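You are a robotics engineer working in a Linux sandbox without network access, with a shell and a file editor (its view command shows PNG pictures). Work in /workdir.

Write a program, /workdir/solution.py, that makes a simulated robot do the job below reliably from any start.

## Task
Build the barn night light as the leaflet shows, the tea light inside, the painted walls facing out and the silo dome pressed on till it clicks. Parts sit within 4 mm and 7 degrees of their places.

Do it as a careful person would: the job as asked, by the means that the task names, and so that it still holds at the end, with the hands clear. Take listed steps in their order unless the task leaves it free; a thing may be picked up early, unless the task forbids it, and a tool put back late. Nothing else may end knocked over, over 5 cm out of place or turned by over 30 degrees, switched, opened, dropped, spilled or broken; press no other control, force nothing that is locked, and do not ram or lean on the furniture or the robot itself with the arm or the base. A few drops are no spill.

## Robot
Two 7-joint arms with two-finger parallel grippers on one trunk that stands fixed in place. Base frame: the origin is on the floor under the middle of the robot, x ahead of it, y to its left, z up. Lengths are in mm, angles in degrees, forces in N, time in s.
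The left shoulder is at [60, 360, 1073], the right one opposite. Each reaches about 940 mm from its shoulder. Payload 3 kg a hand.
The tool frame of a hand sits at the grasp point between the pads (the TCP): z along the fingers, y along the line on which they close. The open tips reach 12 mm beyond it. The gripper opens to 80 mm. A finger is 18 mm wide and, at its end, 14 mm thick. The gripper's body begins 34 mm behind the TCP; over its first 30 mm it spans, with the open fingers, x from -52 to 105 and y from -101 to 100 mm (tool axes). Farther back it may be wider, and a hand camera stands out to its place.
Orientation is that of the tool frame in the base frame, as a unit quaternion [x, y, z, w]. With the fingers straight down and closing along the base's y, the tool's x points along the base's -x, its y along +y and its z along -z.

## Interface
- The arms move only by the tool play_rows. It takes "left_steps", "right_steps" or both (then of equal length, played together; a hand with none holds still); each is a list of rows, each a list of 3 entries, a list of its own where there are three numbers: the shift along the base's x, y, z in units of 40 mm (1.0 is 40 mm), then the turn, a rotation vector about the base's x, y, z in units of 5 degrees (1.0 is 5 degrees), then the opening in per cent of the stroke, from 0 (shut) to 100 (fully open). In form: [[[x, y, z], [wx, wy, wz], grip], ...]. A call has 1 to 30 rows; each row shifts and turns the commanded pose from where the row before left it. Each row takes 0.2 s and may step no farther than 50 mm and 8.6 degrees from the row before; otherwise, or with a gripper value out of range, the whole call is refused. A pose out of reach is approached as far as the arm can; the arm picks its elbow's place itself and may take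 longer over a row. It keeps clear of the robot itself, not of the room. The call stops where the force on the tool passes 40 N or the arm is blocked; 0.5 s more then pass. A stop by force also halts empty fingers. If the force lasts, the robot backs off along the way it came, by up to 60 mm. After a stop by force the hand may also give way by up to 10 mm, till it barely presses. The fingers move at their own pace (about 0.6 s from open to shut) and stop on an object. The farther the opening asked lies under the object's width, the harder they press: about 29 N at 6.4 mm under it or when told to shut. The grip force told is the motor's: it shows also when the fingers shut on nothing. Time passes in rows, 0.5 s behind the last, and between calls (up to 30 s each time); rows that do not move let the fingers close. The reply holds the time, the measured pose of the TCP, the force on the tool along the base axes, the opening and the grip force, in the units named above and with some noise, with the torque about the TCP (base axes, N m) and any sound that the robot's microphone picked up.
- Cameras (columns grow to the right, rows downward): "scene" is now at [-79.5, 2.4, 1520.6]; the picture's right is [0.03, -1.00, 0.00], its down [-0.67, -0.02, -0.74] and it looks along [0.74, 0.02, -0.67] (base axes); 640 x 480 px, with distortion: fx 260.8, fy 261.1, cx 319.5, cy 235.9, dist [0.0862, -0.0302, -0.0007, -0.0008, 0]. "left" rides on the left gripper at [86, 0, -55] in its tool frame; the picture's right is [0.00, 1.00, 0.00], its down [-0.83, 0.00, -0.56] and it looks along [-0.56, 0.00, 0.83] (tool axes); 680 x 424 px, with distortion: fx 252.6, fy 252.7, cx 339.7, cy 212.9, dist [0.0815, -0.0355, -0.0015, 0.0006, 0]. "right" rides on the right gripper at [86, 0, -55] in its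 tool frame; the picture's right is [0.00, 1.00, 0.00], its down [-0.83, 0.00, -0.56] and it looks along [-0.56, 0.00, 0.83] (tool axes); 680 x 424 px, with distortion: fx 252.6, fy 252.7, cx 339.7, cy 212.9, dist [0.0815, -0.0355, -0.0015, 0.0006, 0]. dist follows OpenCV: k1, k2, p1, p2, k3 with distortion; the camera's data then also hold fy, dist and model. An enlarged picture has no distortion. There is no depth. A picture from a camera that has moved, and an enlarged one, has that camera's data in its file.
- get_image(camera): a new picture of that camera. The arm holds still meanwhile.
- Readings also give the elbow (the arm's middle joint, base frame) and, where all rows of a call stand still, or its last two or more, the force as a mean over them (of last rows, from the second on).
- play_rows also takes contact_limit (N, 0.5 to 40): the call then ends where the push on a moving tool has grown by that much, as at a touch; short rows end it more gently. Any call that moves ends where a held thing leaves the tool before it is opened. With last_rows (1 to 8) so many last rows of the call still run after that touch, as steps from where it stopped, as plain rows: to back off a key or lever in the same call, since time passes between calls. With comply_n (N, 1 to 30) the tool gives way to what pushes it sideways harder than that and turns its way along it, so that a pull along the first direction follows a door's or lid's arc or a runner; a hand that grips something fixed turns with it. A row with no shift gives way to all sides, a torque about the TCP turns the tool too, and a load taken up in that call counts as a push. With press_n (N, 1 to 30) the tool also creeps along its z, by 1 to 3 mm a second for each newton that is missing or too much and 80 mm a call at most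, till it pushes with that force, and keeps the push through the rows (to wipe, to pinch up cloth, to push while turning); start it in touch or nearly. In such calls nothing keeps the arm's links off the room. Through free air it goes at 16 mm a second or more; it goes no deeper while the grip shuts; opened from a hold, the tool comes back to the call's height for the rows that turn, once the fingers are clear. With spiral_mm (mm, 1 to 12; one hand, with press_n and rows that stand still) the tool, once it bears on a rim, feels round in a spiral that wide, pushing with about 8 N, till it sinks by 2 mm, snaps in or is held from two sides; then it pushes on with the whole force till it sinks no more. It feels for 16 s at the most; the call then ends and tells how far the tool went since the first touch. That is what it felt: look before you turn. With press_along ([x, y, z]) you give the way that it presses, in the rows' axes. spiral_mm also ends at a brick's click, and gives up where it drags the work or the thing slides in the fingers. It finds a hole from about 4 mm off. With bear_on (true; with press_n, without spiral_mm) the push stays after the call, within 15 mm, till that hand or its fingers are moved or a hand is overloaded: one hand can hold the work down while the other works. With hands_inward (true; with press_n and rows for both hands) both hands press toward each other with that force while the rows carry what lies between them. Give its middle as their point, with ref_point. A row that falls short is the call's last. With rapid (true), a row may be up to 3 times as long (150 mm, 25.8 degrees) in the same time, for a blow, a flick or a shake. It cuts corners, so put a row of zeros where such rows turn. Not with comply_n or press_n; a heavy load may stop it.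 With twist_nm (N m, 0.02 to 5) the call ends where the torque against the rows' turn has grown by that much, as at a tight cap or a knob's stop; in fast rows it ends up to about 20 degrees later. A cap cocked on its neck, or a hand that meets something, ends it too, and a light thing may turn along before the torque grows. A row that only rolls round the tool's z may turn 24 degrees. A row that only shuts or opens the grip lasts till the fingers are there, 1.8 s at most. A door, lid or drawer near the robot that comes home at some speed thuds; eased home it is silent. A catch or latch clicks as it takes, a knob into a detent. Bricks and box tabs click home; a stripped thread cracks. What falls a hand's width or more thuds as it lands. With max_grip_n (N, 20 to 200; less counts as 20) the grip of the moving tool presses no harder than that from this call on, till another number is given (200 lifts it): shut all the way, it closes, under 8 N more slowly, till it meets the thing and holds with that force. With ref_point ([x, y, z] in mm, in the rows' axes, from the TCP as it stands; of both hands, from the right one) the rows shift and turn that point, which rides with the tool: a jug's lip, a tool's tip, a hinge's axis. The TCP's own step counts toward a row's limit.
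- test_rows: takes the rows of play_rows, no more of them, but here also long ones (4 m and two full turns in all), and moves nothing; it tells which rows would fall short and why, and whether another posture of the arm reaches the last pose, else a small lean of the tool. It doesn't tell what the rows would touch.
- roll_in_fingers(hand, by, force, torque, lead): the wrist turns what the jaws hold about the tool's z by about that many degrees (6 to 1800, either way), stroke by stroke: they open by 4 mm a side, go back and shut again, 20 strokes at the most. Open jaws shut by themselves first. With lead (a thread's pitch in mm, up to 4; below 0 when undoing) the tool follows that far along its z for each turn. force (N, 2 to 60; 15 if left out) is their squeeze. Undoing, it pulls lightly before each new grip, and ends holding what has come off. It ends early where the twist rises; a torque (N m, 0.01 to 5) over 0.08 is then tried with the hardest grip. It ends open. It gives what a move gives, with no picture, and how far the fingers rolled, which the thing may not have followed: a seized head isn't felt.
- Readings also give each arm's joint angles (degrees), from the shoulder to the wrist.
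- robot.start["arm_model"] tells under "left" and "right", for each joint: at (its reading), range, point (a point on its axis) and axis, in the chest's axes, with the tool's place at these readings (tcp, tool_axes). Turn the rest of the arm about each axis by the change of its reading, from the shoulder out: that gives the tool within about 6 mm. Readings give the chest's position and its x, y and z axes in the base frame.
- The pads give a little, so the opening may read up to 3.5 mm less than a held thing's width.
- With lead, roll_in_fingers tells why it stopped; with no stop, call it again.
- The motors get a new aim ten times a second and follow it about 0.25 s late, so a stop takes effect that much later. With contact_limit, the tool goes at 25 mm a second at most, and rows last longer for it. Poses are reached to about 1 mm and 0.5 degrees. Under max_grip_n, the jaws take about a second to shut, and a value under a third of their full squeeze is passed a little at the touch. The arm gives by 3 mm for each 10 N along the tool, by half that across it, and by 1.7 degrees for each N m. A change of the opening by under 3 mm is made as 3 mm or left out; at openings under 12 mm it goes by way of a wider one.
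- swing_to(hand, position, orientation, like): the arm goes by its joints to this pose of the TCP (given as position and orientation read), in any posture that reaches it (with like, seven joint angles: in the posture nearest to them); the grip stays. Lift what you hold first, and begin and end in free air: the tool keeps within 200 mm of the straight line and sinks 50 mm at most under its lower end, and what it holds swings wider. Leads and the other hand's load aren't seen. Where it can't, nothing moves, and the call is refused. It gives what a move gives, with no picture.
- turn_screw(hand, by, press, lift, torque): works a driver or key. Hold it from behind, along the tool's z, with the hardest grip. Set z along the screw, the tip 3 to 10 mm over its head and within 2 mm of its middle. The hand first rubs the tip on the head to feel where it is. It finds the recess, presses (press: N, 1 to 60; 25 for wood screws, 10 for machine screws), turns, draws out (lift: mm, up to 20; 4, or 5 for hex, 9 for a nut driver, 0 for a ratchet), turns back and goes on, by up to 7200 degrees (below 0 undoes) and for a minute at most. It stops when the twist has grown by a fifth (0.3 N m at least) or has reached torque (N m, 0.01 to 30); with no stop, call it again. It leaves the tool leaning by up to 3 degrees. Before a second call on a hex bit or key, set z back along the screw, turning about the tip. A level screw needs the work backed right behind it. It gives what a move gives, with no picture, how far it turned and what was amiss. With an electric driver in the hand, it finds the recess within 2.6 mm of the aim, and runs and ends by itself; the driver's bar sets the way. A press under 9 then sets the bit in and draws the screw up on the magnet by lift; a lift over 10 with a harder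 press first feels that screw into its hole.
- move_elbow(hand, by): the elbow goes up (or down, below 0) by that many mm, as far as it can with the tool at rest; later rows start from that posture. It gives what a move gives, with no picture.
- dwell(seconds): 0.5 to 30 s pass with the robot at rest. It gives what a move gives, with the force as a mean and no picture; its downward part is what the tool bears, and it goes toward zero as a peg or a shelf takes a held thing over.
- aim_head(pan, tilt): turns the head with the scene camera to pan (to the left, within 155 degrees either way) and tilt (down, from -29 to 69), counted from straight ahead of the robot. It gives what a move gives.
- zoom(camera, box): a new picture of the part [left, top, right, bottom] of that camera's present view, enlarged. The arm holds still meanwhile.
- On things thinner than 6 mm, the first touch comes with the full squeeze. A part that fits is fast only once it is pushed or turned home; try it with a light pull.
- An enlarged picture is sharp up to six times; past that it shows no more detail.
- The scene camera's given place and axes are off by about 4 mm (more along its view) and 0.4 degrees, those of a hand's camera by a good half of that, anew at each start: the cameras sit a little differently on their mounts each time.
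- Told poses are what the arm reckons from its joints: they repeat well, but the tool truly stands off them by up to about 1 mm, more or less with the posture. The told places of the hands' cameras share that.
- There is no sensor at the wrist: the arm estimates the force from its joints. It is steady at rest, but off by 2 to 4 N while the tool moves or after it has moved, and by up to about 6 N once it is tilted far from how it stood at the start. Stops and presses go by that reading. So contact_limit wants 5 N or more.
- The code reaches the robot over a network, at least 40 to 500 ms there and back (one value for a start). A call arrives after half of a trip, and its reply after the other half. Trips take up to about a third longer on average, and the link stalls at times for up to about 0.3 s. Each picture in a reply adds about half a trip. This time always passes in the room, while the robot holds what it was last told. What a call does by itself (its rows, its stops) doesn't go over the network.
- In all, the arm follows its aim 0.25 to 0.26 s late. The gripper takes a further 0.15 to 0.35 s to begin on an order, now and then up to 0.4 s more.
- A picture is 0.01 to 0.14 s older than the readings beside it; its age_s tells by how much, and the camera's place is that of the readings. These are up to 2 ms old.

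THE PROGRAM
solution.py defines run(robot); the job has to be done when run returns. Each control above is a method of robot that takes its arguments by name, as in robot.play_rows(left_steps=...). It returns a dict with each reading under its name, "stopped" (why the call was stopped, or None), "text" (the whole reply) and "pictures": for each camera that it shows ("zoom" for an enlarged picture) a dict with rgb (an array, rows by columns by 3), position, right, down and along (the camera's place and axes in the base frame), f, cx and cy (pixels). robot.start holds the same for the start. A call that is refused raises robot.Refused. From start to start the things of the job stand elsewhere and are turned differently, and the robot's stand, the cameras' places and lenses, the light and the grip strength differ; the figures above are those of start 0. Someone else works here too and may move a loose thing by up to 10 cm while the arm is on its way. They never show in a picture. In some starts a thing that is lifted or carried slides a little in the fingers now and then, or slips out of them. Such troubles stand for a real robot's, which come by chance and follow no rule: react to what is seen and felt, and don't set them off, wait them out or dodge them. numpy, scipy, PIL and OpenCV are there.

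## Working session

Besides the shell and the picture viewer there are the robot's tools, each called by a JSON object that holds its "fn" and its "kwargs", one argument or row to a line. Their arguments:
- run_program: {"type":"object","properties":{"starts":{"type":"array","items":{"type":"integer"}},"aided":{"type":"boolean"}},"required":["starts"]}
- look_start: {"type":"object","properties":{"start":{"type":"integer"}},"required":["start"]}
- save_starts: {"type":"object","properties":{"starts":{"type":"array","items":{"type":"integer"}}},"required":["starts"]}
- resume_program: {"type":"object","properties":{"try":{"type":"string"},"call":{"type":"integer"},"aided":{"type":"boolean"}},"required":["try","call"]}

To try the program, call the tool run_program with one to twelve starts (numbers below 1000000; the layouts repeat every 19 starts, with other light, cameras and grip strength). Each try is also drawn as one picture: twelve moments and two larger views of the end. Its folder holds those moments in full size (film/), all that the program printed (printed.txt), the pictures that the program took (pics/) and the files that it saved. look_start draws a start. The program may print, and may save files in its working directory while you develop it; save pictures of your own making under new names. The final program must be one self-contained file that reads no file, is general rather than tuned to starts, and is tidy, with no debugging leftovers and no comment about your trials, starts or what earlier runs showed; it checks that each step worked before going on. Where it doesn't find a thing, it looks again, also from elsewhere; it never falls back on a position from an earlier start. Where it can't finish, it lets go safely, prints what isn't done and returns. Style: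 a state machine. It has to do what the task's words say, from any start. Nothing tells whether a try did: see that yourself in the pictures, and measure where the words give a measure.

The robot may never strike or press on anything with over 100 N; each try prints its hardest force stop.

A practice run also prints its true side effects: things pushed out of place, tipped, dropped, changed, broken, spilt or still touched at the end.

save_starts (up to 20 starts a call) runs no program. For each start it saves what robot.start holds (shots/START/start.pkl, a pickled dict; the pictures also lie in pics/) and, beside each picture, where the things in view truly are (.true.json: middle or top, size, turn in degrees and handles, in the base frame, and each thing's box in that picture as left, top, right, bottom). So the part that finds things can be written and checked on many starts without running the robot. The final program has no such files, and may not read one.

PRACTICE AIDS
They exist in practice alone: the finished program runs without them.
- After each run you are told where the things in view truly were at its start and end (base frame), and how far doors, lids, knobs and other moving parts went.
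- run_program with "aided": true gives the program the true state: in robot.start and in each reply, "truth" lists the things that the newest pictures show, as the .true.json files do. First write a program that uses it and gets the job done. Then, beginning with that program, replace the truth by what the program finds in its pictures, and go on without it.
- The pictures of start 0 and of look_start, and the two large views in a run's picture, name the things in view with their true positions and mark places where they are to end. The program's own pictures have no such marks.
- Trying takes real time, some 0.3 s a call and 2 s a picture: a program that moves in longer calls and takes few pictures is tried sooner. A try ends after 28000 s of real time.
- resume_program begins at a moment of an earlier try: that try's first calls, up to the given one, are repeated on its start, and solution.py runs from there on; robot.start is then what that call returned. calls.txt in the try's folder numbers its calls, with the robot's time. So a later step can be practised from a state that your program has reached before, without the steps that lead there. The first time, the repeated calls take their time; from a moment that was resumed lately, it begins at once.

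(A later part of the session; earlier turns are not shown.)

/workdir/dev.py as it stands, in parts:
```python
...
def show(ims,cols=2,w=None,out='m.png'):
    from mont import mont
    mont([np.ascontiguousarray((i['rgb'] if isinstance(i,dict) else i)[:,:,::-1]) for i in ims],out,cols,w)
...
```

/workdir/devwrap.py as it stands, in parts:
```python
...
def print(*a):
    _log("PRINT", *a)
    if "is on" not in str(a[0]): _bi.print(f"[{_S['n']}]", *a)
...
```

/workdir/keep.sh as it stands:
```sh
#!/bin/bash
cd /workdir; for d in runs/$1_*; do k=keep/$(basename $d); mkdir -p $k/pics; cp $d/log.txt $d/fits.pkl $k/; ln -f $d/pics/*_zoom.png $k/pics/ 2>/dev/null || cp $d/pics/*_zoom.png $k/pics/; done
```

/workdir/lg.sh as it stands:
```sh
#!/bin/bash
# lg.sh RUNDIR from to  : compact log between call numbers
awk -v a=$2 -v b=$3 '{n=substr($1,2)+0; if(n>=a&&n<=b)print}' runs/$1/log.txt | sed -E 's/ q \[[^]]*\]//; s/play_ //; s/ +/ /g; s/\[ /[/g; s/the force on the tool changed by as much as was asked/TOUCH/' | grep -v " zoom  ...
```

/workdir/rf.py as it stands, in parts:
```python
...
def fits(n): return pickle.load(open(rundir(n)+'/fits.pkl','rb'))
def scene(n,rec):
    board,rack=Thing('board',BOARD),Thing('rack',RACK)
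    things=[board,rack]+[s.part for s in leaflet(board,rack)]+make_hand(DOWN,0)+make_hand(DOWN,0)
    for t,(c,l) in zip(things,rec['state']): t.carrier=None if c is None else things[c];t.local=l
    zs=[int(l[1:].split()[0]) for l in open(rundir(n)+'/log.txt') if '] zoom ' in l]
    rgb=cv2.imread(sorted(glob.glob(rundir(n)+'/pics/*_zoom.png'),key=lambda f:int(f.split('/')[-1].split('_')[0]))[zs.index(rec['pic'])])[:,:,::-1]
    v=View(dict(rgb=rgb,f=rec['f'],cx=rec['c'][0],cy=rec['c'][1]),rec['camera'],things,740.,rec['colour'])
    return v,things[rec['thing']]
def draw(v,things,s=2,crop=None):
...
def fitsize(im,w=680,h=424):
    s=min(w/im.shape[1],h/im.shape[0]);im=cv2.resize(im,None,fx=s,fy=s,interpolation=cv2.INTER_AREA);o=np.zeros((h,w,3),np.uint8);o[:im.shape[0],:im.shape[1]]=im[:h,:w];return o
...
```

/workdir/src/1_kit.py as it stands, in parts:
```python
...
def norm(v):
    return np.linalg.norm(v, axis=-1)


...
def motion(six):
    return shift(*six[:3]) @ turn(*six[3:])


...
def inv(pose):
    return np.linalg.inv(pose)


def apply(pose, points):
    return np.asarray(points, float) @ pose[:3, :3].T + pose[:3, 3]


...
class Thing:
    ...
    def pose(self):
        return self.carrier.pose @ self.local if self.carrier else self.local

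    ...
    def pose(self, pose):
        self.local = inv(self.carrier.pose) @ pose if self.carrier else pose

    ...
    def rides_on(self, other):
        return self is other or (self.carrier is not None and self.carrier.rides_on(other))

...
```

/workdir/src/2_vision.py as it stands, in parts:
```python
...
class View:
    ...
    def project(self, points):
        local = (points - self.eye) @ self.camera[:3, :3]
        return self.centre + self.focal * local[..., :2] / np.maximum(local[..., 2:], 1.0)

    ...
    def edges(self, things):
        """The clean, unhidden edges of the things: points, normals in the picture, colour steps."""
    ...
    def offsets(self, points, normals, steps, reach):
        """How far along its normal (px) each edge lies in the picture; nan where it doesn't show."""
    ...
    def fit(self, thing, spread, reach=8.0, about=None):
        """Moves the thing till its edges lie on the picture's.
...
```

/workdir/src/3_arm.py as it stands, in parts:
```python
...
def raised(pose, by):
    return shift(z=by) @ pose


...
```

View /workdir/m.png

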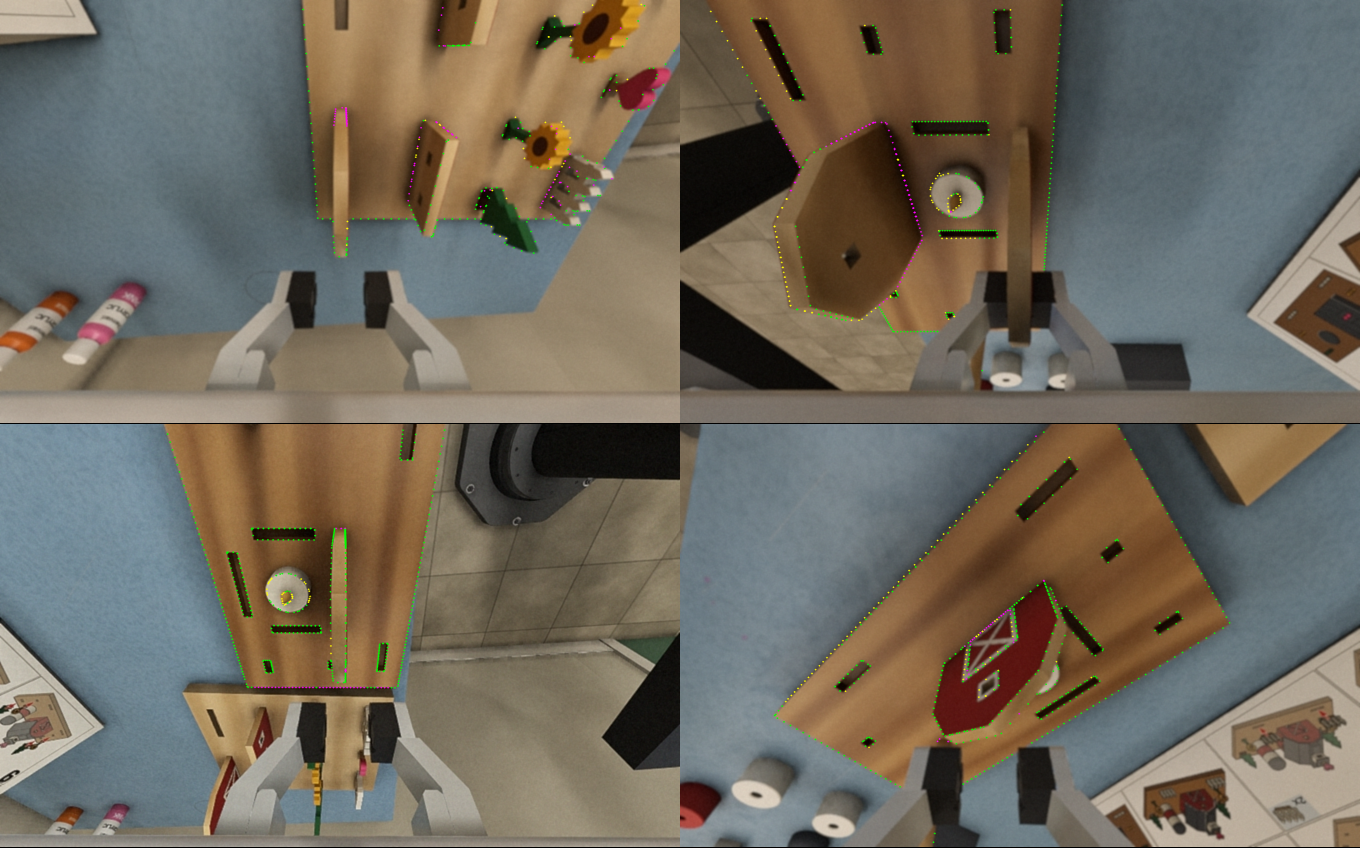

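```bash
cd /workdir; cat > t10.py <<'EOF'
from rf import *
# lens check: free focal scale + k1 on board pictures
for n in ('18_7','18_19','18_10','18_3','18_6','18_9','17_4','18_2'):
    F=fits(n);out={0:[],1:[]}
    for k,r in enumerate(F):
        if r['thing']!=0 or r['camera'][2,3]>1400 or r['f']>330: continue
        v,t=scene(n,r);m=v.fit(t,(3,3,3,.7,.7,1),max(r['reach'],5))
        if m.share<.6: continue
        g=[x for x in v.things if x.known and x.rides_on(t)];P,N,S=v.edges(g);o=v.offsets(P,N,S,1.5);ok=np.isfinite(o);P,N,o=P[ok],N[ok],o[ok];px=v.project(P)+o[:,None]*N;L=apply(inv(t.pose),P)
        def res(x):
            q=(v.project(apply(t.pose@motion(x[:6]),L))-v.centre)/v.focal;q=q*(1+x[6]/100+x[7]/100*(q**2).sum(1)[:,None])*v.focal+v.centre+x[8:10]
            return np.r_[((q-px)*N).sum(1),x[6:]*.1]
        s=least_squares(res,np.zeros(10),loss='cauchy',f_scale=.4)
        side=int(norm(v.things[-3].pose[:3,3]-v.eye)<110);out[side].append(s.x[6:])
    print(n,*[f"{'LR'[s]} n{len(o)} {np.median(o,0)} sd {np.std(o,0)}" for s,o in out.items() if o])
EOF
python t10.py; cat > t11.py <<'EOF'
from rf import *
def dshare(v,t):
    P,N,S=v.edges([t]);o=v.offsets(P,N,S,1.0);ok=abs(o)<np.maximum(.5*v.focal/norm(P-v.eye),.9)
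    return np.linalg.eigvals(np.linalg.solve(N.T@N,N[ok].T@N[ok])).real.min()
ims=[]
for n,k in(('18_10',128),('18_10',130),('18_7',106),('15_19',85),('15_19',87),('15_19',105),('15_19',112),('15_19',114)):
    r=fits(n)[k];v,t=scene(n,r);P=t.pose;out=[]
    for d in range(-3,22,3):
        t.pose=raised(P,-d);m=v.fit(t,(.5,.3,1.5,.1,.4,.1),3,r['about']);out.append('%.1f:%.2f/%.2f'%(P[2,3]-t.pose[2,3],m.share,dshare(v,t)))
    print(n,k,t.name,*out)
    t.pose=raised(P,-11.4*(n=='18_10'));ims.append(fitsize(draw(v,[t],3,25),170,600))
show(ims,8)
EOF
python t11.py
```

```text
18_7 L n7 [-0.06 -0.75  0.58  0.84] sd [2.88 0.8  0.59 4.51] R n10 [-0.22 -0.02 -0.07  0.44] sd [2.04 0.26 0.97 2.83]
18_19 L n30 [-0.2  -0.17  0.02 -0.92] sd [3.92 0.49 1.59 4.39] R n20 [-0.08 -0.09 -0.76  0.36] sd [5.41 0.19 2.6  3.07]
18_10 L n20 [0.25 0.1  0.26 0.29] sd [7.45 0.12 0.8  7.09] R n12 [ 0.69 -0.13 -0.53  0.69] sd [0.91 0.14 0.88 1.21]
18_3 L n32 [-0.16 -0.18 -0.54 -0.04] sd [5.98 0.5  1.29 6.3 ] R n20 [ 0.42 -0.18 -0.54 -0.48] sd [2.23 0.29 0.96 4.05]
18_6 L n29 [ 0.01 -0.02 -0.34 -0.84] sd [11.29  0.59  1.34  5.28] R n15 [ 0.11 -0.06 -0.25 -0.02] sd [1.49 0.19 1.31 2.7 ]
18_9 L n32 [-0.32 -0.25 -0.38 -0.38] sd [11.6   0.45  1.43  4.42] R n18 [ 0.49 -0.06 -0.31  0.05] sd [1.25 0.22 0.46 1.13]
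17_4 L n34 [-0.33 -0.03 -0.44 -0.81] sd [1.34 0.39 1.27 1.5 ] R n17 [ 0.3   0.09 -0.49 -0.24] sd [8.92 0.47 2.37 8.43]
18_2 L n4 [-14.49  -0.06   0.01  -8.31] sd [23.66  0.1   0.38 11.29] R n4 [ 0.68 -0.68 -0.23  0.71] sd [0.82 0.3  0.41 0.86]
18_10 128 back gable 0.2:0.58/0.17 0.5:0.57/0.12 4.6:0.68/0.14 6.9:0.69/0.13 9.1:0.72/0.19 11.3:0.73/0.53 12.6:0.71/0.21 15.9:0.67/0.11 19.3:0.69/0.03
18_10 130 back gable -2.4:0.38/0.01 0.5:0.34/0.08 4.4:0.42/0.11 6.7:0.44/0.10 8.4:0.46/0.04 11.4:0.44/0.12 13.6:0.43/0.01 16.8:0.44/0.02 19.4:0.46/0.03
18_7 106 back gable -0.7:0.72/0.47 -0.4:0.78/0.76 -0.2:0.78/0.76 -0.1:0.77/0.75 0.2:0.74/0.70 8.2:0.46/0.02 14.1:0.49/0.01 17.3:0.48/0.01 20.5:0.48/0.01
15_19 85 front gable -0.2:0.75/0.64 -0.1:0.75/0.66 -0.1:0.75/0.67 0.5:0.70/0.30 2.9:0.57/0.07 9.7:0.42/0.02 12.1:0.40/0.02 15.6:0.37/0.01 19.3:0.34/0.01
15_19 87 front gable 0.1:0.61/0.56 0.1:0.62/0.56 0.2:0.60/0.54 0.3:0.61/0.56 2.8:0.38/0.07 9.8:0.30/0.01 12.8:0.28/0.01 15.9:0.29/0.01 19.9:0.26/0.00
15_19 105 left wall -0.7:0.88/0.04 0.2:0.89/0.72 0.3:0.89/0.65 1.2:0.80/0.58 3.4:0.62/0.30 9.2:0.43/0.02 13.7:0.40/0.02 17.3:0.41/0.02 20.4:0.35/0.02
15_19 112 right wall -0.8:0.85/0.11 0.3:0.87/0.65 0.5:0.87/0.65 1.5:0.78/0.17 4.7:0.55/0.02 10.1:0.52/0.02 13.8:0.42/0.02 17.0:0.43/0.02 20.1:0.38/0.02
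15_19 114 right wall -0.5:0.80/0.38 -0.0:0.81/0.79 0.2:0.79/0.65 1.3:0.69/0.18 4.8:0.47/0.03 9.9:0.46/0.02 13.5:0.38/0.02 17.1:0.41/0.01 20.2:0.36/0.01
```

View /workdir/m.png

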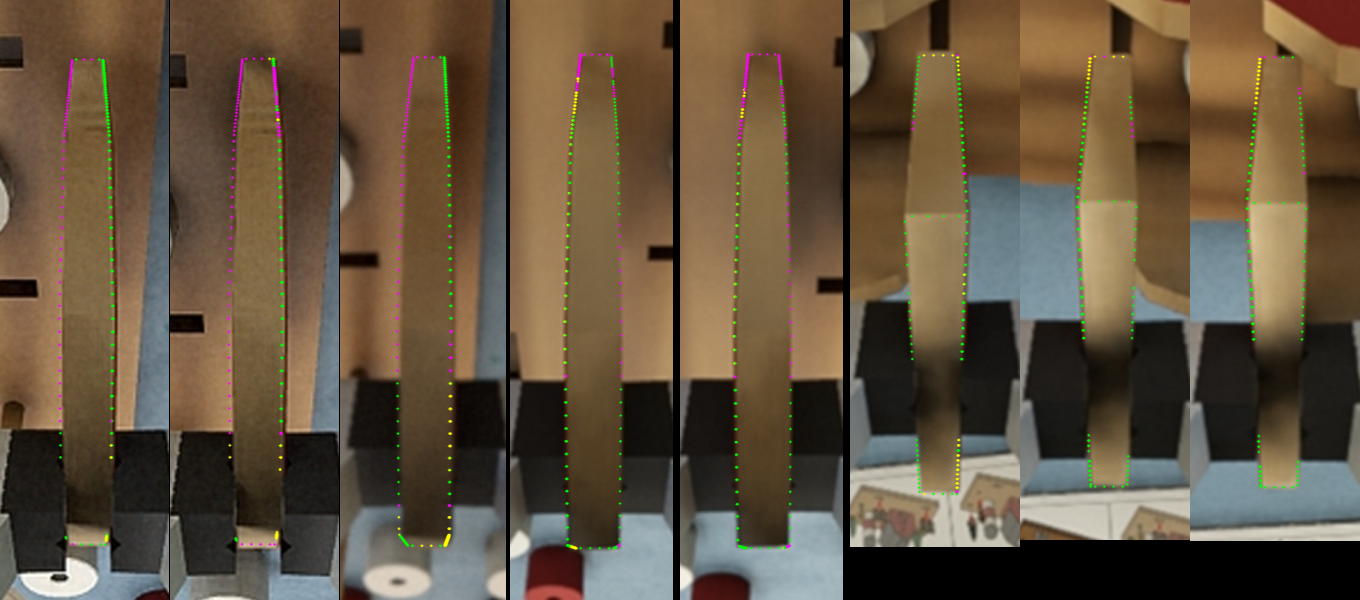

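```bash
cd /workdir && for s in 19 3 6 9; do n=$(grep -m1 "'heard'" runs/018_start$s/log.txt | awk '{print substr($1,2)}'); ./lg.sh 018_start$s $((n-1)) $((n+8)) 130 | grep -E "30.0 ->|9.0 ->|fit.*dome|\[0 0 0\]" ; done; grep -h heard runs/018*/log.txt | grep -o "heard.*" | sort | uniq -c; for s in 19 3 6 9; do echo -n "$s: "; grep -E "== (insert|press)" runs/018_start$s/log.txt | cut -d' ' -f4- | uniq -c | awk '$1>1 || $2=="press"' | tr -s ' \n' ' '; echo; done; grep -h "haul" runs/018*/log.txt | sed -E 's/ +/ /g' | cut -c1-90 | head -30
```

```text
[337 803] r 30 [0.1 -0.1 -19.7] 30.0 -> [685.5, -18.0, 868.0] F [-1.3, 1.3, 12.0] o 47.7 
[338 808] r 21 [0. 0. -9.3] 30.0 -> [685.8, -18.0, 863.4] F [-1.4, -1.6, 18.8] o 47.4 heard: snap
[339 810] r 2 [0 0 0] -> [685.7, -18.0, 863.3] F [-0.5, -0.4, 0.8] o 59.5 
[343 819] fit#184 dome 1.00/81 [-0.05 0.06 0.28 0.22 -0.35 -0. ] @ [684.49 -18.5 852.97] -97.8 
[346 741] r 30 [0.2 0. -19.9] 30.0 -> [694.0, -39.7, 868.2] F [-2.3, -1.8, 11.2] o 47.0 
[347 746] r 21 [0. 0. -9.3] 30.0 -> [693.8, -40.2, 866.3] F [-8.8, -6.4, 25.5] o 47.0 heard: snap
[348 748] r 2 [0 0 0] -> [693.8, -40.3, 866.3] F [-1.2, -1.7, 1.1] o 59.1 
[352 757] fit#182 dome 1.00/82 [0.19 -0.42 0.19 1.94 -0.04 -0. ] @ [691.88 -40.88 853.19] -112.3 
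[323 683] r 30 [0.3 0.2 -19.4] 30.0 -> [687.6, -6.2, 868.8] F [-4.1, 0.0, 11.4] o 47.9 
[324 688] r 21 [0. 0. -9.3] 30.0 -> [687.3, -5.9, 867.7] F [-10.3, -3.2, 24.6] o 47.9 heard: snap
[325 690] r 2 [0 0 0] -> [687.3, -5.9, 867.6] F [-1.0, 1.2, 0.1] o 58.5 
[329 698] fit#182 dome 1.00/81 [0. -0.2 0.13 1.01 -0.88 0. ] @ [686.45 -5.67 852.79] -89.3 
[329 766] r 30 [0.3 -0.2 -19.9] 30.0 -> [681.5, -28.3, 868.5] F [-2.2, -4.7, 14.5] o 47.5 
[330 772] r 21 [0. 0. -9.3] 30.0 -> [682.0, -28.0, 864.6] F [-5.1, -4.6, 22.3] o 47.0 heard: snap
[331 774] r 2 [0 0 0] -> [682.0, -28.0, 864.6] F [-0.1, -2.0, 2.3] o 59.1 
[335 783] fit#180 dome 0.99/81 [0.05 -0.32 0.29 1.24 -0.57 0. ] @ [679.37 -28.99 853.01] -100.8 
      4 heard': 'snap'}
      4 heard: snap
19: 
3: 
6: 
9: 
[54 116] haul rack [743.83 267.66 -97.17] [723.82 291.66 -97.17]
[96 201] haul board [ 810.97 -71.96 -114.02] [ 737.56 -32.54 -138.43]
[127 270] haul board [ 736.52 -28.25 -133.83] [ 656. -25. -122.]
[139 300] haul board [ 672.95 -21.74 -121.77] [ 656. -25. -122.]
[46 108] haul rack [727.59 342.4 -97.81] [719.59 366.4 -97.81]
[57 131] haul board [ 802.93 4.69 -100.52] [ 787.89 25.57 -103.94]
[111 256] haul board [ 788.82 25.98 -102.43] [660. 65. -98.]
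[46 96] haul rack [790.26 376.59 -66.25] [714.26 400.59 -66.25]
[98 200] haul board [775.2 22.9 -96.75] [ 688. 45. -116.]
[111 228] haul board [ 695.17 42.13 -111.05] [ 688. 45. -116.]
[145 306] haul rack [716.38 399.63 -66.12] [782.26 400.59 -66.25]
[47 94] haul rack [731.25 359.99 -88.55] [723.25 383.99 -88.55]
[106 216] haul board [808.52 29.87 -81.75] [648. 75. -90.]
[46 107] haul rack [736.29 287.06 -99.22] [728.29 311.06 -99.22]
[80 185] haul board [811.93 -52.39 -99.23] [ 761.01 -22.23 -113.67]
[111 257] haul board [ 752.51 -22.52 -107.09] [ 628. 20. -100.]
[48 108] haul rack [ 852.14 320.66 -105.86] [ 720.14 344.66 -105.86]
[100 227] haul board [778.91 -14.09 -92.3 ] [ 660. 55. -102.]
[178 416] haul rack [ 722.81 347.55 -101.78] [ 844.14 344.66 -105.86]
```

```bash
cd /workdir && ls && wc -l src/*.py && cat build.sh
```

```text
ba.py
build.sh
data
dev.py
devwrap.py
ed.py
ev.py
ev2.py
exlib.py
exp.py
fake.py
final.py
keep
keep.sh
lay.py
lg.sh
m.png
m1.png
m2.png
mont.py
pics
rf.py
rm.py
runs
shots
solution.py
src
src_v1
start0
t1.py
t10.py
t11.py
t2.py
t3.py
t4.py
t5.py
t6.py
t7.py
t8.py
t9.py
vt.py
  293 src/1_kit.py
  204 src/2_vision.py
  228 src/3_arm.py
  394 src/4_bench.py
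  272 src/5_job.py
 1391 total
#!/bin/bash
cd /workdir; cat src/[1-9]_*.py > final.py
if [ "$1" = final ]; then cp final.py solution.py; else cat final.py devwrap.py > solution.py; fi
python -c "import ast;ast.parse(open('solution.py').read())"; wc -l final.py
```

```bash
cd /workdir && cat src/1_kit.py
```

```text
"""Builds the barn night light as its leaflet shows.

The things are known as models made of convex solids. Their poses come from
fitting the models' edges to the pictures; the same models serve to choose
grasps that are in reach and touch nothing else. The job itself is the state
machine `Job` at the end of this file.

Units are mm, degrees and N. A pose is a 4 x 4 matrix. Seen from its front, a
thing's own x runs to the right, its y to the back and its z up.
"""
import itertools
from dataclasses import dataclass

import cv2
import numpy as np
from scipy.ndimage import gaussian_filter1d, maximum_filter
from scipy.optimize import least_squares
from scipy.spatial import ConvexHull
from scipy.spatial.transform import Rotation

# ---------------------------------------------------------------------- poses

UP = np.array([0.0, 0.0, 1.0])


def norm(v):
    return np.linalg.norm(v, axis=-1)


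def unit(v):
    return v / np.maximum(norm(v), 1e-9)[..., None]


def wrap(angle):
    return (angle + 180) % 360 - 180


def shift(x=0.0, y=0.0, z=0.0):
    pose = np.eye(4)
    pose[:3, 3] = x, y, z
    return pose


def turn(x=0.0, y=0.0, z=0.0):
    """The pose that turns by this rotation vector."""
    pose = np.eye(4)
    pose[:3, :3] = cv2.Rodrigues(np.radians([x, y, z]))[0]
    return pose


def motion(six):
    return shift(*six[:3]) @ turn(*six[3:])


def six_of(pose):
    """The shift and the rotation vector of a pose."""
    return np.r_[pose[:3, 3], Rotation.from_matrix(pose[:3, :3]).as_rotvec(degrees=True)]


def inv(pose):
    return np.linalg.inv(pose)


def apply(pose, points):
    return np.asarray(points, float) @ pose[:3, :3].T + pose[:3, 3]


def yaw_of(pose):
    return np.degrees(np.arctan2(pose[1, 0], pose[0, 0]))


def tilt_of(pose):
    return np.degrees(np.arccos(np.clip(pose[2, 2], -1, 1)))


# --------------------------------------------------------------------- shapes

OAK, BIRCH, HOLE = (185, 130, 72), (210, 175, 122), (70, 42, 22)
RED, WHITE, SLATE = (170, 40, 35), (235, 230, 218), (76, 77, 81)
GREEN, YELLOW, BROWN = (45, 115, 60), (240, 180, 40), (80, 45, 25)
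PINK, BLACK, STEEL = (215, 55, 115), (40, 38, 36), (200, 198, 190)


class Shape:
    """A union of convex solids, each given as (corners, colour)."""

    def __init__(self, *solids):
        planes, edges = [], []
        for corners, _ in solids:
            hull = ConvexHull(corners)
            planes.append(np.unique(hull.equations.round(5), axis=0))
            edges += self._edge_samples(hull)
        self.planes = np.vstack(planes)
        counts = [len(p) for p in planes]
        self.first_plane = np.cumsum([0] + counts[:-1])
        self.solid_of_plane = np.repeat(np.arange(len(solids)), counts)
        self.colours = np.array([colour for _, colour in solids], float)
        edges = np.vstack(edges)
        self.points, self.tangents, self.normals = edges[:, 0], edges[:, 1], edges[:, 2:]
        self.sharp = (self.normals[:, 0] * self.normals[:, 1]).sum(1) < 0.85
        self.corners = np.vstack([corners for corners, _ in solids])
        self.middle = (self.corners.min(0) + self.corners.max(0)) / 2
        self.half_size = np.ptp(self.corners, axis=0) / 2
        self.radius = norm(self.corners - self.middle).max()

    @staticmethod
    def _edge_samples(hull):
        """Points 2 mm apart on the edges, each with its tangent and both face normals."""
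        samples, normals = [], hull.equations[:, :3]
        for face, neighbours in enumerate(hull.neighbors):
            for k, other in enumerate(neighbours):
                if other > face and normals[face] @ normals[other] < 0.99999:
                    a, b = hull.points[np.delete(hull.simplices[face], k)]
                    count = max(1, round(norm(b - a) / 2))
                    sample = np.tile([a, unit(b - a), normals[face], normals[other]], (count, 1, 1))
                    sample[:, 0] += np.outer((np.arange(count) + 0.5) / count, b - a)
                    samples.append(sample)
        return samples

    def cast(self, eye, rays):
        """Where rays first meet the shape: distance (inf for a miss), colour, normal."""
        slope = rays @ self.planes[:, :3].T + 1e-12
        reach = -(self.planes[:, :3] @ eye + self.planes[:, 3]) / slope
        entering = np.where(slope < 0, reach, -np.inf)
        near = np.maximum.reduceat(entering, self.first_plane, axis=1)
        far = np.minimum.reduceat(np.where(slope > 0, reach, np.inf), self.first_plane, axis=1)
        near[(near > far) | (near < 0)] = np.inf
        solid = near.argmin(1)
        plane = np.where(self.solid_of_plane == solid[:, None], entering, -np.inf).argmax(1)
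        return near.min(1), self.colours[solid], self.planes[plane, :3]

    def distance(self, points):
        """How far the nearest of the points lies outside the shape, at least."""
        over = points @ self.planes[:, :3].T + self.planes[:, 3]
        return np.maximum.reduceat(over, self.first_plane, axis=1).min()


def box(xs, ys, zs, colour):
    """A block; a single number stands for plus and minus that much."""
    spans = [(-s, s) if np.isscalar(s) else s for s in (xs, ys, zs)]
    return np.array(list(itertools.product(*spans)), float), colour


def plate(outline, colour, ys=(-4, 4)):
    return np.array([(x, y, z) for x, z in outline for y in ys], float), colour


def paint(outline, colour, coat=1):
    """Paint on a plate's front."""
    return plate(outline, colour, (-4 - 0.05 * coat, -3.9))


def mirrored(*half):
    return [(side * x, z) for x, z in half for side in (-1, 1)]


def oblong(x, z, half_width, half_height):
    return [(x + i * half_width, z + k * half_height) for i in (-1, 1) for k in (-1, 1)]


def circle(x, z, radius, count=32, start=0):
    angles = np.radians(start + np.arange(count) * 360 / count)
    return list(zip(x + radius * np.cos(angles), z + radius * np.sin(angles)))


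def lathe(profile, colour, x=0, y=0, count=32):
    return np.array([(*xy, z) for r, z in profile for xy in circle(x, y, r, count)]), colour


def peg(half_width, root, tip):
    """A tab with its lead-in."""
    shank = box(half_width, 4, (root, tip + 1.5 * np.sign(root - tip)), BIRCH)[0]
    return np.vstack([shank, box(half_width - 1.5, 2.5, (tip,), BIRCH)[0]]), BIRCH


def slot(x, y, half_x, half_y, z=0, colour=HOLE):
    return box((x - half_x, x + half_x), (y - half_y, y + half_y), (z - 0.1, z + 0.03), colour)


def window(x, z):
    """A framed window; what shows through it is not known."""
    return [paint(oblong(x, z, 7, 7), WHITE, 2)]


TAB = 9.0
BOARD_SIZE = np.array([160.0, 88.0, 22.0])      # half width, half depth, height
RACK_SIZE = np.array([125.0, 130.0, 18.0])
DOWEL = np.array([78.0, 32.0, 100.0])           # its top
BARN = (-35, 22)

BOARD = Shape(
    box(*BOARD_SIZE[:2], (-BOARD_SIZE[2], 0), OAK),
    lathe([(5, 0), (5, DOWEL[2] - 1.5), (3.5, DOWEL[2])], BIRCH, *DOWEL[:2], count=16),
    slot(-35, 66, 30.2, 4.2), slot(-35, -22, 30.2, 4.2), slot(-79, 22, 4.2, 24.2),
    slot(9, 22, 4.2, 24.2), slot(-128, 58, 9.2, 4.2), slot(134, 58, 9.2, 4.2),
    slot(-125, -12, 6.2, 4.2), slot(128, -14, 6.2, 4.2),
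    slot(-115, -66, 19.2, 4.2), slot(75, -66, 19.2, 4.2))
RACK = Shape(box(*RACK_SIZE[:2], (-RACK_SIZE[2], 0), BIRCH))
GABLE_OUTLINE = mirrored((48, 0), (48, 55), (32, 84), (0, 98))
GABLE = Shape(
    plate(GABLE_OUTLINE, BIRCH), peg(30, 0, -TAB), paint(GABLE_OUTLINE, RED), *window(0, 68.3),
    paint(oblong(0, 44, 22, 1.5), WHITE, 2),
    *[paint(oblong(x, 22.7, 1.5, 22.7), WHITE, 2) for x in (-20.5, 20.5)])
WALL_OUTLINE = mirrored((37.5, 0), (39.5, 4), (39.5, 54))
WALL = Shape(plate(WALL_OUTLINE, BIRCH), peg(24, 0, -TAB), paint(WALL_OUTLINE, RED),
             *window(-18, 32), *window(18, 32))
PINE = Shape(
    peg(9, 0, -TAB), box(12, 4, (0, 4), BROWN), box(5, 4, (4, 14), BROWN),
    plate(mirrored((20, 14), (9.5, 34)), GREEN), plate(mirrored((16, 34), (6.5, 53)), GREEN),
    plate(mirrored((12, 53), (1.2, 75)), GREEN))
SUNFLOWER = Shape(
    peg(6, 0, -TAB), plate(mirrored((9, 0), (3, 8)), GREEN), box(2.5, 4, (8, 30), GREEN),
    *[plate(circle(0, 42, 15.5, 4, start), YELLOW) for start in (0, 30, 60)],
    paint(circle(0, 42, 6.5, 16), BROWN))
HEART = Shape(
    peg(5, 0, -TAB), box(8, 4, (0, 3), BIRCH), box(2.5, 3.95, (3, 11), BIRCH),
    *[plate([(side * x, z) for x, z in [(0, 7), (10.5, 17.4), (12.3, 20.4), (12.8, 23.2),
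                                        (11.8, 26.7), (8.6, 29.1), (4.5, 29.2), (1.4, 27), (0, 24)]],
            PINK) for side in (-1, 1)])
FENCE = Shape(
    peg(19, 0, -TAB), box(28, 4, (0, 6), WHITE), box(28, 4, (20, 26), WHITE),
    *[plate(oblong(x, 16, 4, 16) + [(x, 37)], WHITE) for x in (-22.5, -7.5, 7.5, 22.5)])
ROOF = Shape(
    box(11, 54, (50, 65), SLATE), peg(5, 65, 65 + TAB),
    *[plate([(side * x, z) for x, z in pitch], SLATE, (-54, 54)) for side in (-1, 1) for pitch in
      ([(52.5, 0), (57.7, 0), (35.5, 39.6), (32.5, 36)], [(32.5, 36), (35.5, 39.6), (0, 55), (0, 50)])])
CUPOLA = Shape(
    box(17, 17, (24, 28), SLATE), box(14, 14, (0, 24), WHITE), slot(0, 0, 5.2, 4.2, 28, BLACK),
    *[box(8, 14.1, (z - 1, z + 1), SLATE) for z in (8, 12, 16)])
TEA_LIGHT = Shape(lathe([(17.9, 0), (17.9, 17)], WHITE),
                  lathe([(2.7, 17), (4.5, 23), (0.8, 35)], YELLOW, count=16))
WHITE_RING, RED_RING = (Shape(lathe([(22, 0), (23, 1), (23, 29), (22, 30)], colour),
                              lathe([(5.5, 29.9), (5.5, 30.03)], np.multiply(colour, 0.4), count=16))
                        for colour in (WHITE, RED))
DOME = Shape(lathe([(24.5, 0)] + [(24.5 * np.cos(a), 11 + 17.1 * np.sin(a))
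                                for a in np.radians([0, 15, 30, 45, 60, 75, 88])], SLATE))

PALM = Shape(
    plate(mirrored((22, -34), (31, -42), (31, -104)), WHITE, (-101, 101)),
    box((-52, -31), 17, (-80, -42), WHITE), plate([(31, -92), (31, -76), (75, -58), (75, -75)], BLACK, (-13, 13)),
    box((73, 105), 13, (-82, -47), BLACK), lathe([(48, -104), (48, -260)], WHITE, count=8))
FINGER = Shape(
    plate(mirrored((9, -5.5), (9, 9), (6, 12)), BLACK, (0, 8.5)),
    plate(mirrored((9, -5.5), (9, 9), (6, 12)), STEEL, (8.5, 14)),
    (np.array([(x, y, z) for x in (-10, 10) for y, z in
               [(8, -5.5), (14, -5.5), (26, -25), (26, -36), (10, -36)]], float), STEEL))


class Thing:
    """A shape with a pose, which is kept relative to what carries it."""

    def __init__(self, name, shape, carrier=None, local=None):
        self.name, self.shape, self.carrier, self.local = name, shape, carrier, local

    @property
    def known(self):
        return self.local is not None and (self.carrier is None or self.carrier.known)

    @property
    def pose(self):
        return self.carrier.pose @ self.local if self.carrier else self.local

    @pose.setter
    def pose(self, pose):
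        self.local = inv(self.carrier.pose) @ pose if self.carrier else pose

    def hand_to(self, carrier):
        pose = self.pose
        self.carrier = carrier
        self.pose = pose

    def rides_on(self, other):
        return self is other or (self.carrier is not None and self.carrier.rides_on(other))

    def corners(self):
        return apply(self.pose, self.shape.corners)

    def middle(self):
        return apply(self.pose, self.shape.middle)


def gap(a, b, enough=15.0):
    """The room between two things, known up to `enough`; below zero they overlap."""
    room = enough
    if norm(a.middle() - b.middle()) < a.shape.radius + b.shape.radius + enough:
        for one, other in (a, b), (b, a):
            points = apply(inv(other.pose) @ one.pose, one.shape.points)
            near = (abs(points - other.shape.middle) < other.shape.half_size + enough).all(1)
            if near.any():
                room = min(room, other.shape.distance(points[near]))
    return room
```

```bash
cd /workdir && cat src/2_vision.py
```

```text
# --------------------------------------------------------------------- seeing

OPPONENT = np.array([[0.12, 0.12, 0.12], [0.7, 0.0, -0.7], [-0.4, 0.8, -0.4]], np.float32).T


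def tones_of(rgb):
    """Brightness and two hues, on a scale whose steps don't depend on the camera's gains.

    Brightness counts less, since it goes with the shadows.
    """
    return 100 * np.log(rgb + 15) @ OPPONENT


SEARCHED = np.arange(520, 1040, 4.0), np.arange(-660, 700, 4.0)     # x and y of the table in reach


@dataclass
class Match:
    """How well a model lies on a picture."""
    share: float = 0.0      # of the edge points in view, those found where the model has them
    count: int = 0

    def good(self, share=0.55):
        return self.share >= share and self.count >= 12


class View:
    """An undistorted picture, with the things that may show in it."""

    def __init__(self, picture, camera, things, table_height, table_colour):
        self.rgb = picture["rgb"].astype(np.float32)
        self.size = np.array(self.rgb.shape[1::-1])
        self.focal, self.centre = picture["f"], np.array([picture["cx"], picture["cy"]])
        self.camera, self.eye = camera, camera[:3, 3]
        self.things, self.table_height, self.table_colour = things, table_height, table_colour

    def project(self, points):
        local = (points - self.eye) @ self.camera[:3, :3]
        return self.centre + self.focal * local[..., :2] / np.maximum(local[..., 2:], 1.0)

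    def rays(self, pixels):
        local = np.c_[(pixels - self.centre) / self.focal, np.ones(len(pixels))]
        return unit(local @ self.camera[:3, :3].T)

    def shows(self, pixels):
        return ((pixels > 4) & (pixels < self.size - 5)).all(-1)

    @staticmethod
    def sample(image, pixels):
        return cv2.remap(image, pixels.astype(np.float32), None, cv2.INTER_LINEAR,
                         borderMode=cv2.BORDER_REPLICATE)

    def render(self, pixels):
        """The distance and the colour that the models give at these pixels."""
        rays = self.rays(pixels)
        depth = (self.eye[2] - self.table_height + 3) / np.maximum(-rays[:, 2], 1e-3)
        colour = np.tile(self.table_colour, (len(rays), 1))
        for thing in self.things:
            if not thing.known:
                continue
            to_middle, pose = thing.middle() - self.eye, thing.pose
            near = np.flatnonzero(to_middle @ to_middle - (rays @ to_middle) ** 2 < thing.shape.radius ** 2)
            if len(near):
                reach, coat, normal = thing.shape.cast(apply(inv(pose), self.eye), rays[near] @ pose[:3, :3])
                hit = reach < depth[near]
                depth[near[hit]] = reach[hit]
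                colour[near[hit]] = coat[hit] * (0.62 + 0.38 * np.maximum(normal[hit] @ pose[2, :3], -0.3))[:, None]
        return depth, colour

    def edges(self, things):
        """The clean, unhidden edges of the things: points, normals in the picture, colour steps."""
        points, tangents = [], []
        for thing in things:
            shape, pose = thing.shape, thing.pose
            facing = ((apply(inv(pose), self.eye) - shape.points)[:, None] * shape.normals).sum(2) > 0
            drawn = np.where(shape.sharp, facing.any(1), facing[:, 0] != facing[:, 1])
            points.append(apply(pose, shape.points[drawn]))
            tangents.append(shape.tangents[drawn] @ pose[:3, :3].T)
        points, tangents = np.vstack(points), np.vstack(tangents)
        pixels = self.project(points)
        keep = np.flatnonzero(self.shows(pixels))
        keep = keep[::len(keep) // 1200 + 1]
        keep = keep[self.render(pixels[keep])[0] > norm(points[keep] - self.eye) - 0.7]
        points, pixels = points[keep], pixels[keep]
        normals = unit(self.project(points + 0.1 * tangents[keep]) - pixels)[:, ::-1] * (-1, 1)
        beside = pixels + np.array([-2, -0.5, 0.5, 2])[:, None, None] * normals
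        tones = tones_of(self.render(beside.reshape(-1, 2))[1]).reshape(4, -1, 3)
        steps = tones[2] - tones[1]
        blur = norm(tones[1] - tones[0]) + norm(tones[3] - tones[2])
        clean = (norm(steps) > 12) & (blur < 0.4 * norm(steps))
        return points[clean], normals[clean], steps[clean]

    def offsets(self, points, normals, steps, reach):
        """How far along its normal (px) each edge lies in the picture; nan where it doesn't show."""
        limit = np.clip(reach * self.focal / norm(points - self.eye), 2.5, 60)
        along = np.arange(-np.ceil(limit.max()) - 3, np.ceil(limit.max()) + 3.1, 0.5)
        line = self.project(points)[:, None] + along[:, None] * normals[:, None]
        aside = normals[:, None, ::-1] * (-1, 1)
        colours = sum(self.sample(self.rgb, line + k * aside) for k in (-1, 0, 1)) / 3
        response = norm(gaussian_filter1d(colours, 1.4, axis=1, order=1) @ OPPONENT * (2, 1, 1))
        change = 6 * gaussian_filter1d(tones_of(colours), 2.0, axis=1, order=1)
        likeness = (unit(change) * unit(steps)[:, None]).sum(2)
        strength = likeness * norm(change) / norm(steps)[:, None]
        peak = ((response == maximum_filter(response, (1, 3))) & (likeness > 0.35)
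                & (strength > 0.15) & (response > 0.6) & (abs(along) <= limit[:, None]))
        merit = peak * likeness * np.minimum(strength, 0.8) * (1 - 0.6 * (along / limit[:, None]) ** 2)
        row, best = np.arange(len(points)), merit.argmax(1).clip(1, len(along) - 2)
        before, at, after = (response[row, best + k] for k in (-1, 0, 1))
        fine = 0.25 * (before - after) / np.minimum(before - 2 * at + after, -1e-6)
        return np.where(peak[row, best], along[best] + fine, np.nan)

    def fit(self, thing, spread, reach=8.0, about=None):
        """Moves the thing till its edges lie on the picture's.

        `spread` is the doubt about each of the three shifts and turns, in the
        frame `about` (by default the thing's own); `reach` is how far to search.
        """
        about = thing.pose if about is None else about
        start, spread, six = inv(about) @ thing.pose, np.array(spread, float), np.zeros(6)
        group = [t for t in self.things if t.rides_on(thing)]
        reaches = [reach * 0.6 ** k for k in range(8) if reach * 0.6 ** k > 1.3]
        for reach in reaches[:1] + reaches + [1.0]:
            points, normals, steps = self.edges(group)
            if len(points) < 8:
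                return Match()
            offsets = self.offsets(points, normals, steps, reach)
            found = np.isfinite(offsets)
            if found.sum() < 8:
                return Match(0.0, len(points))
            points, normals, offsets = points[found], normals[found], offsets[found]
            local = apply(inv(about @ motion(six)), points)
            slopes = np.stack([((self.project(apply(about @ motion(six + 0.01 * d), local))
                                 - self.project(points)) * normals).sum(1) / 0.01
                               for d in np.diag(spread)], 1)
            scale = self.focal / norm(points - self.eye)
            drift, change = six / np.maximum(spread, 1e-9), np.zeros(6)
            for width in (1.0, 0.6, 0.4, 0.25, 0.2):
                noise = np.maximum(width * reach * scale, 0.45)
                weight = 0.15 / (noise ** 2 + (offsets - slopes @ change) ** 2) * min(reach, 3) ** 2
                change = np.linalg.solve((slopes.T * weight) @ slopes + np.eye(6),
                                         (slopes.T * weight) @ offsets - drift)
            six += change * spread
            thing.pose = about @ motion(six) @ start
        close = abs(offsets - slopes @ change) < np.maximum(0.5 * scale, 0.9)
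        return Match(close.sum() / len(found), len(found))

    def likeness(self, colour):
        """A map of how much each pixel looks like this colour, in light or in shade."""
        smooth = cv2.GaussianBlur(self.rgb, (0, 0), 1.0)
        ratio = np.log((smooth + 10) / (np.float32(colour) + 10))
        light = ratio.mean(2)
        off_hue = norm(ratio - light[..., None]) / (0.16 + 0.3 * np.log(colour).std())
        off_light = np.maximum(abs(light + 0.25) - 0.45, 0) / 0.15
        return np.exp(-0.5 * (off_hue ** 2 + off_light ** 2)).astype(np.float32)

    def on_level(self, pixels, height):
        rays = self.rays(pixels)
        return self.eye + rays * ((height - self.eye[2]) / np.minimum(rays[:, 2], -1e-3))[:, None]

    def outline(self, points):
        return cv2.convexHull(self.project(points).round().astype(np.int32))[:, 0]

    def guesses(self, shape, poses, count):
        """Where on the table the picture has the shape's colour and outline, best first.

        `poses` are the ways in which it may stand, each at x = y = 0.
        """
        alike = self.likeness(shape.colours[0])
        alike *= alike > self.likeness(self.table_colour)
        for thing in self.things:
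            if thing.known and thing.carrier is None and thing.shape is not PALM:
                cv2.fillConvexPoly(alike, self.outline((thing.corners() + thing.middle() / 4) * 0.8), 0)
        places = np.stack(np.meshgrid(*SEARCHED, apply(poses[0], shape.middle)[2]), -1)[:, :, 0]
        pixels = self.project(places)
        filled, around = (cv2.GaussianBlur(self.sample(alike, pixels) * self.shows(pixels), (0, 0), shape.radius / k)
                          for k in (12, 5))
        filled -= 0.8 * around
        seeds = np.argwhere((filled == maximum_filter(filled, 7)) & (filled > 0.05))
        found = []
        for seed in sorted(seeds, key=lambda s: -filled[tuple(s)])[:2 * count]:
            for pose in poses:
                pose = shift(*places[tuple(seed)][:2]) @ pose
                outline = self.outline(apply(pose, shape.corners))
                rim = int(np.ptp(outline, axis=0).max() / 12) + 2
                corner, size = outline.min(0) - rim, np.ptp(outline, axis=0) + 2 * rim + 1
                if (size > 1.5 * self.size).any():
                    continue
                body = cv2.fillConvexPoly(np.zeros(size[::-1], np.float32), outline - corner, 1)
                around = cv2.dilate(body, np.ones((2 * rim + 1,) * 2)) - body
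                patch = cv2.warpAffine(alike, np.c_[np.eye(2), size // 2 - corner], 2 * size)
                scores = cv2.matchTemplate(patch, body / body.sum() - around / around.sum(), cv2.TM_CCORR)
                _, score, _, best = cv2.minMaxLoc(scores)
                middle = apply(pose, shape.middle)
                moved = self.on_level(self.project(middle[None]) + best - size // 2, middle[2])[0]
                found.append((score, shift(*(moved - middle)) @ pose))
        return [pose for _, pose in sorted(found, key=lambda f: -f[0])[:count]]


def camera_of(picture):
    pose = np.eye(4)
    pose[:3] = np.column_stack([picture[key] for key in ("right", "down", "along", "position")])
    return motion(six_of(pose))
```

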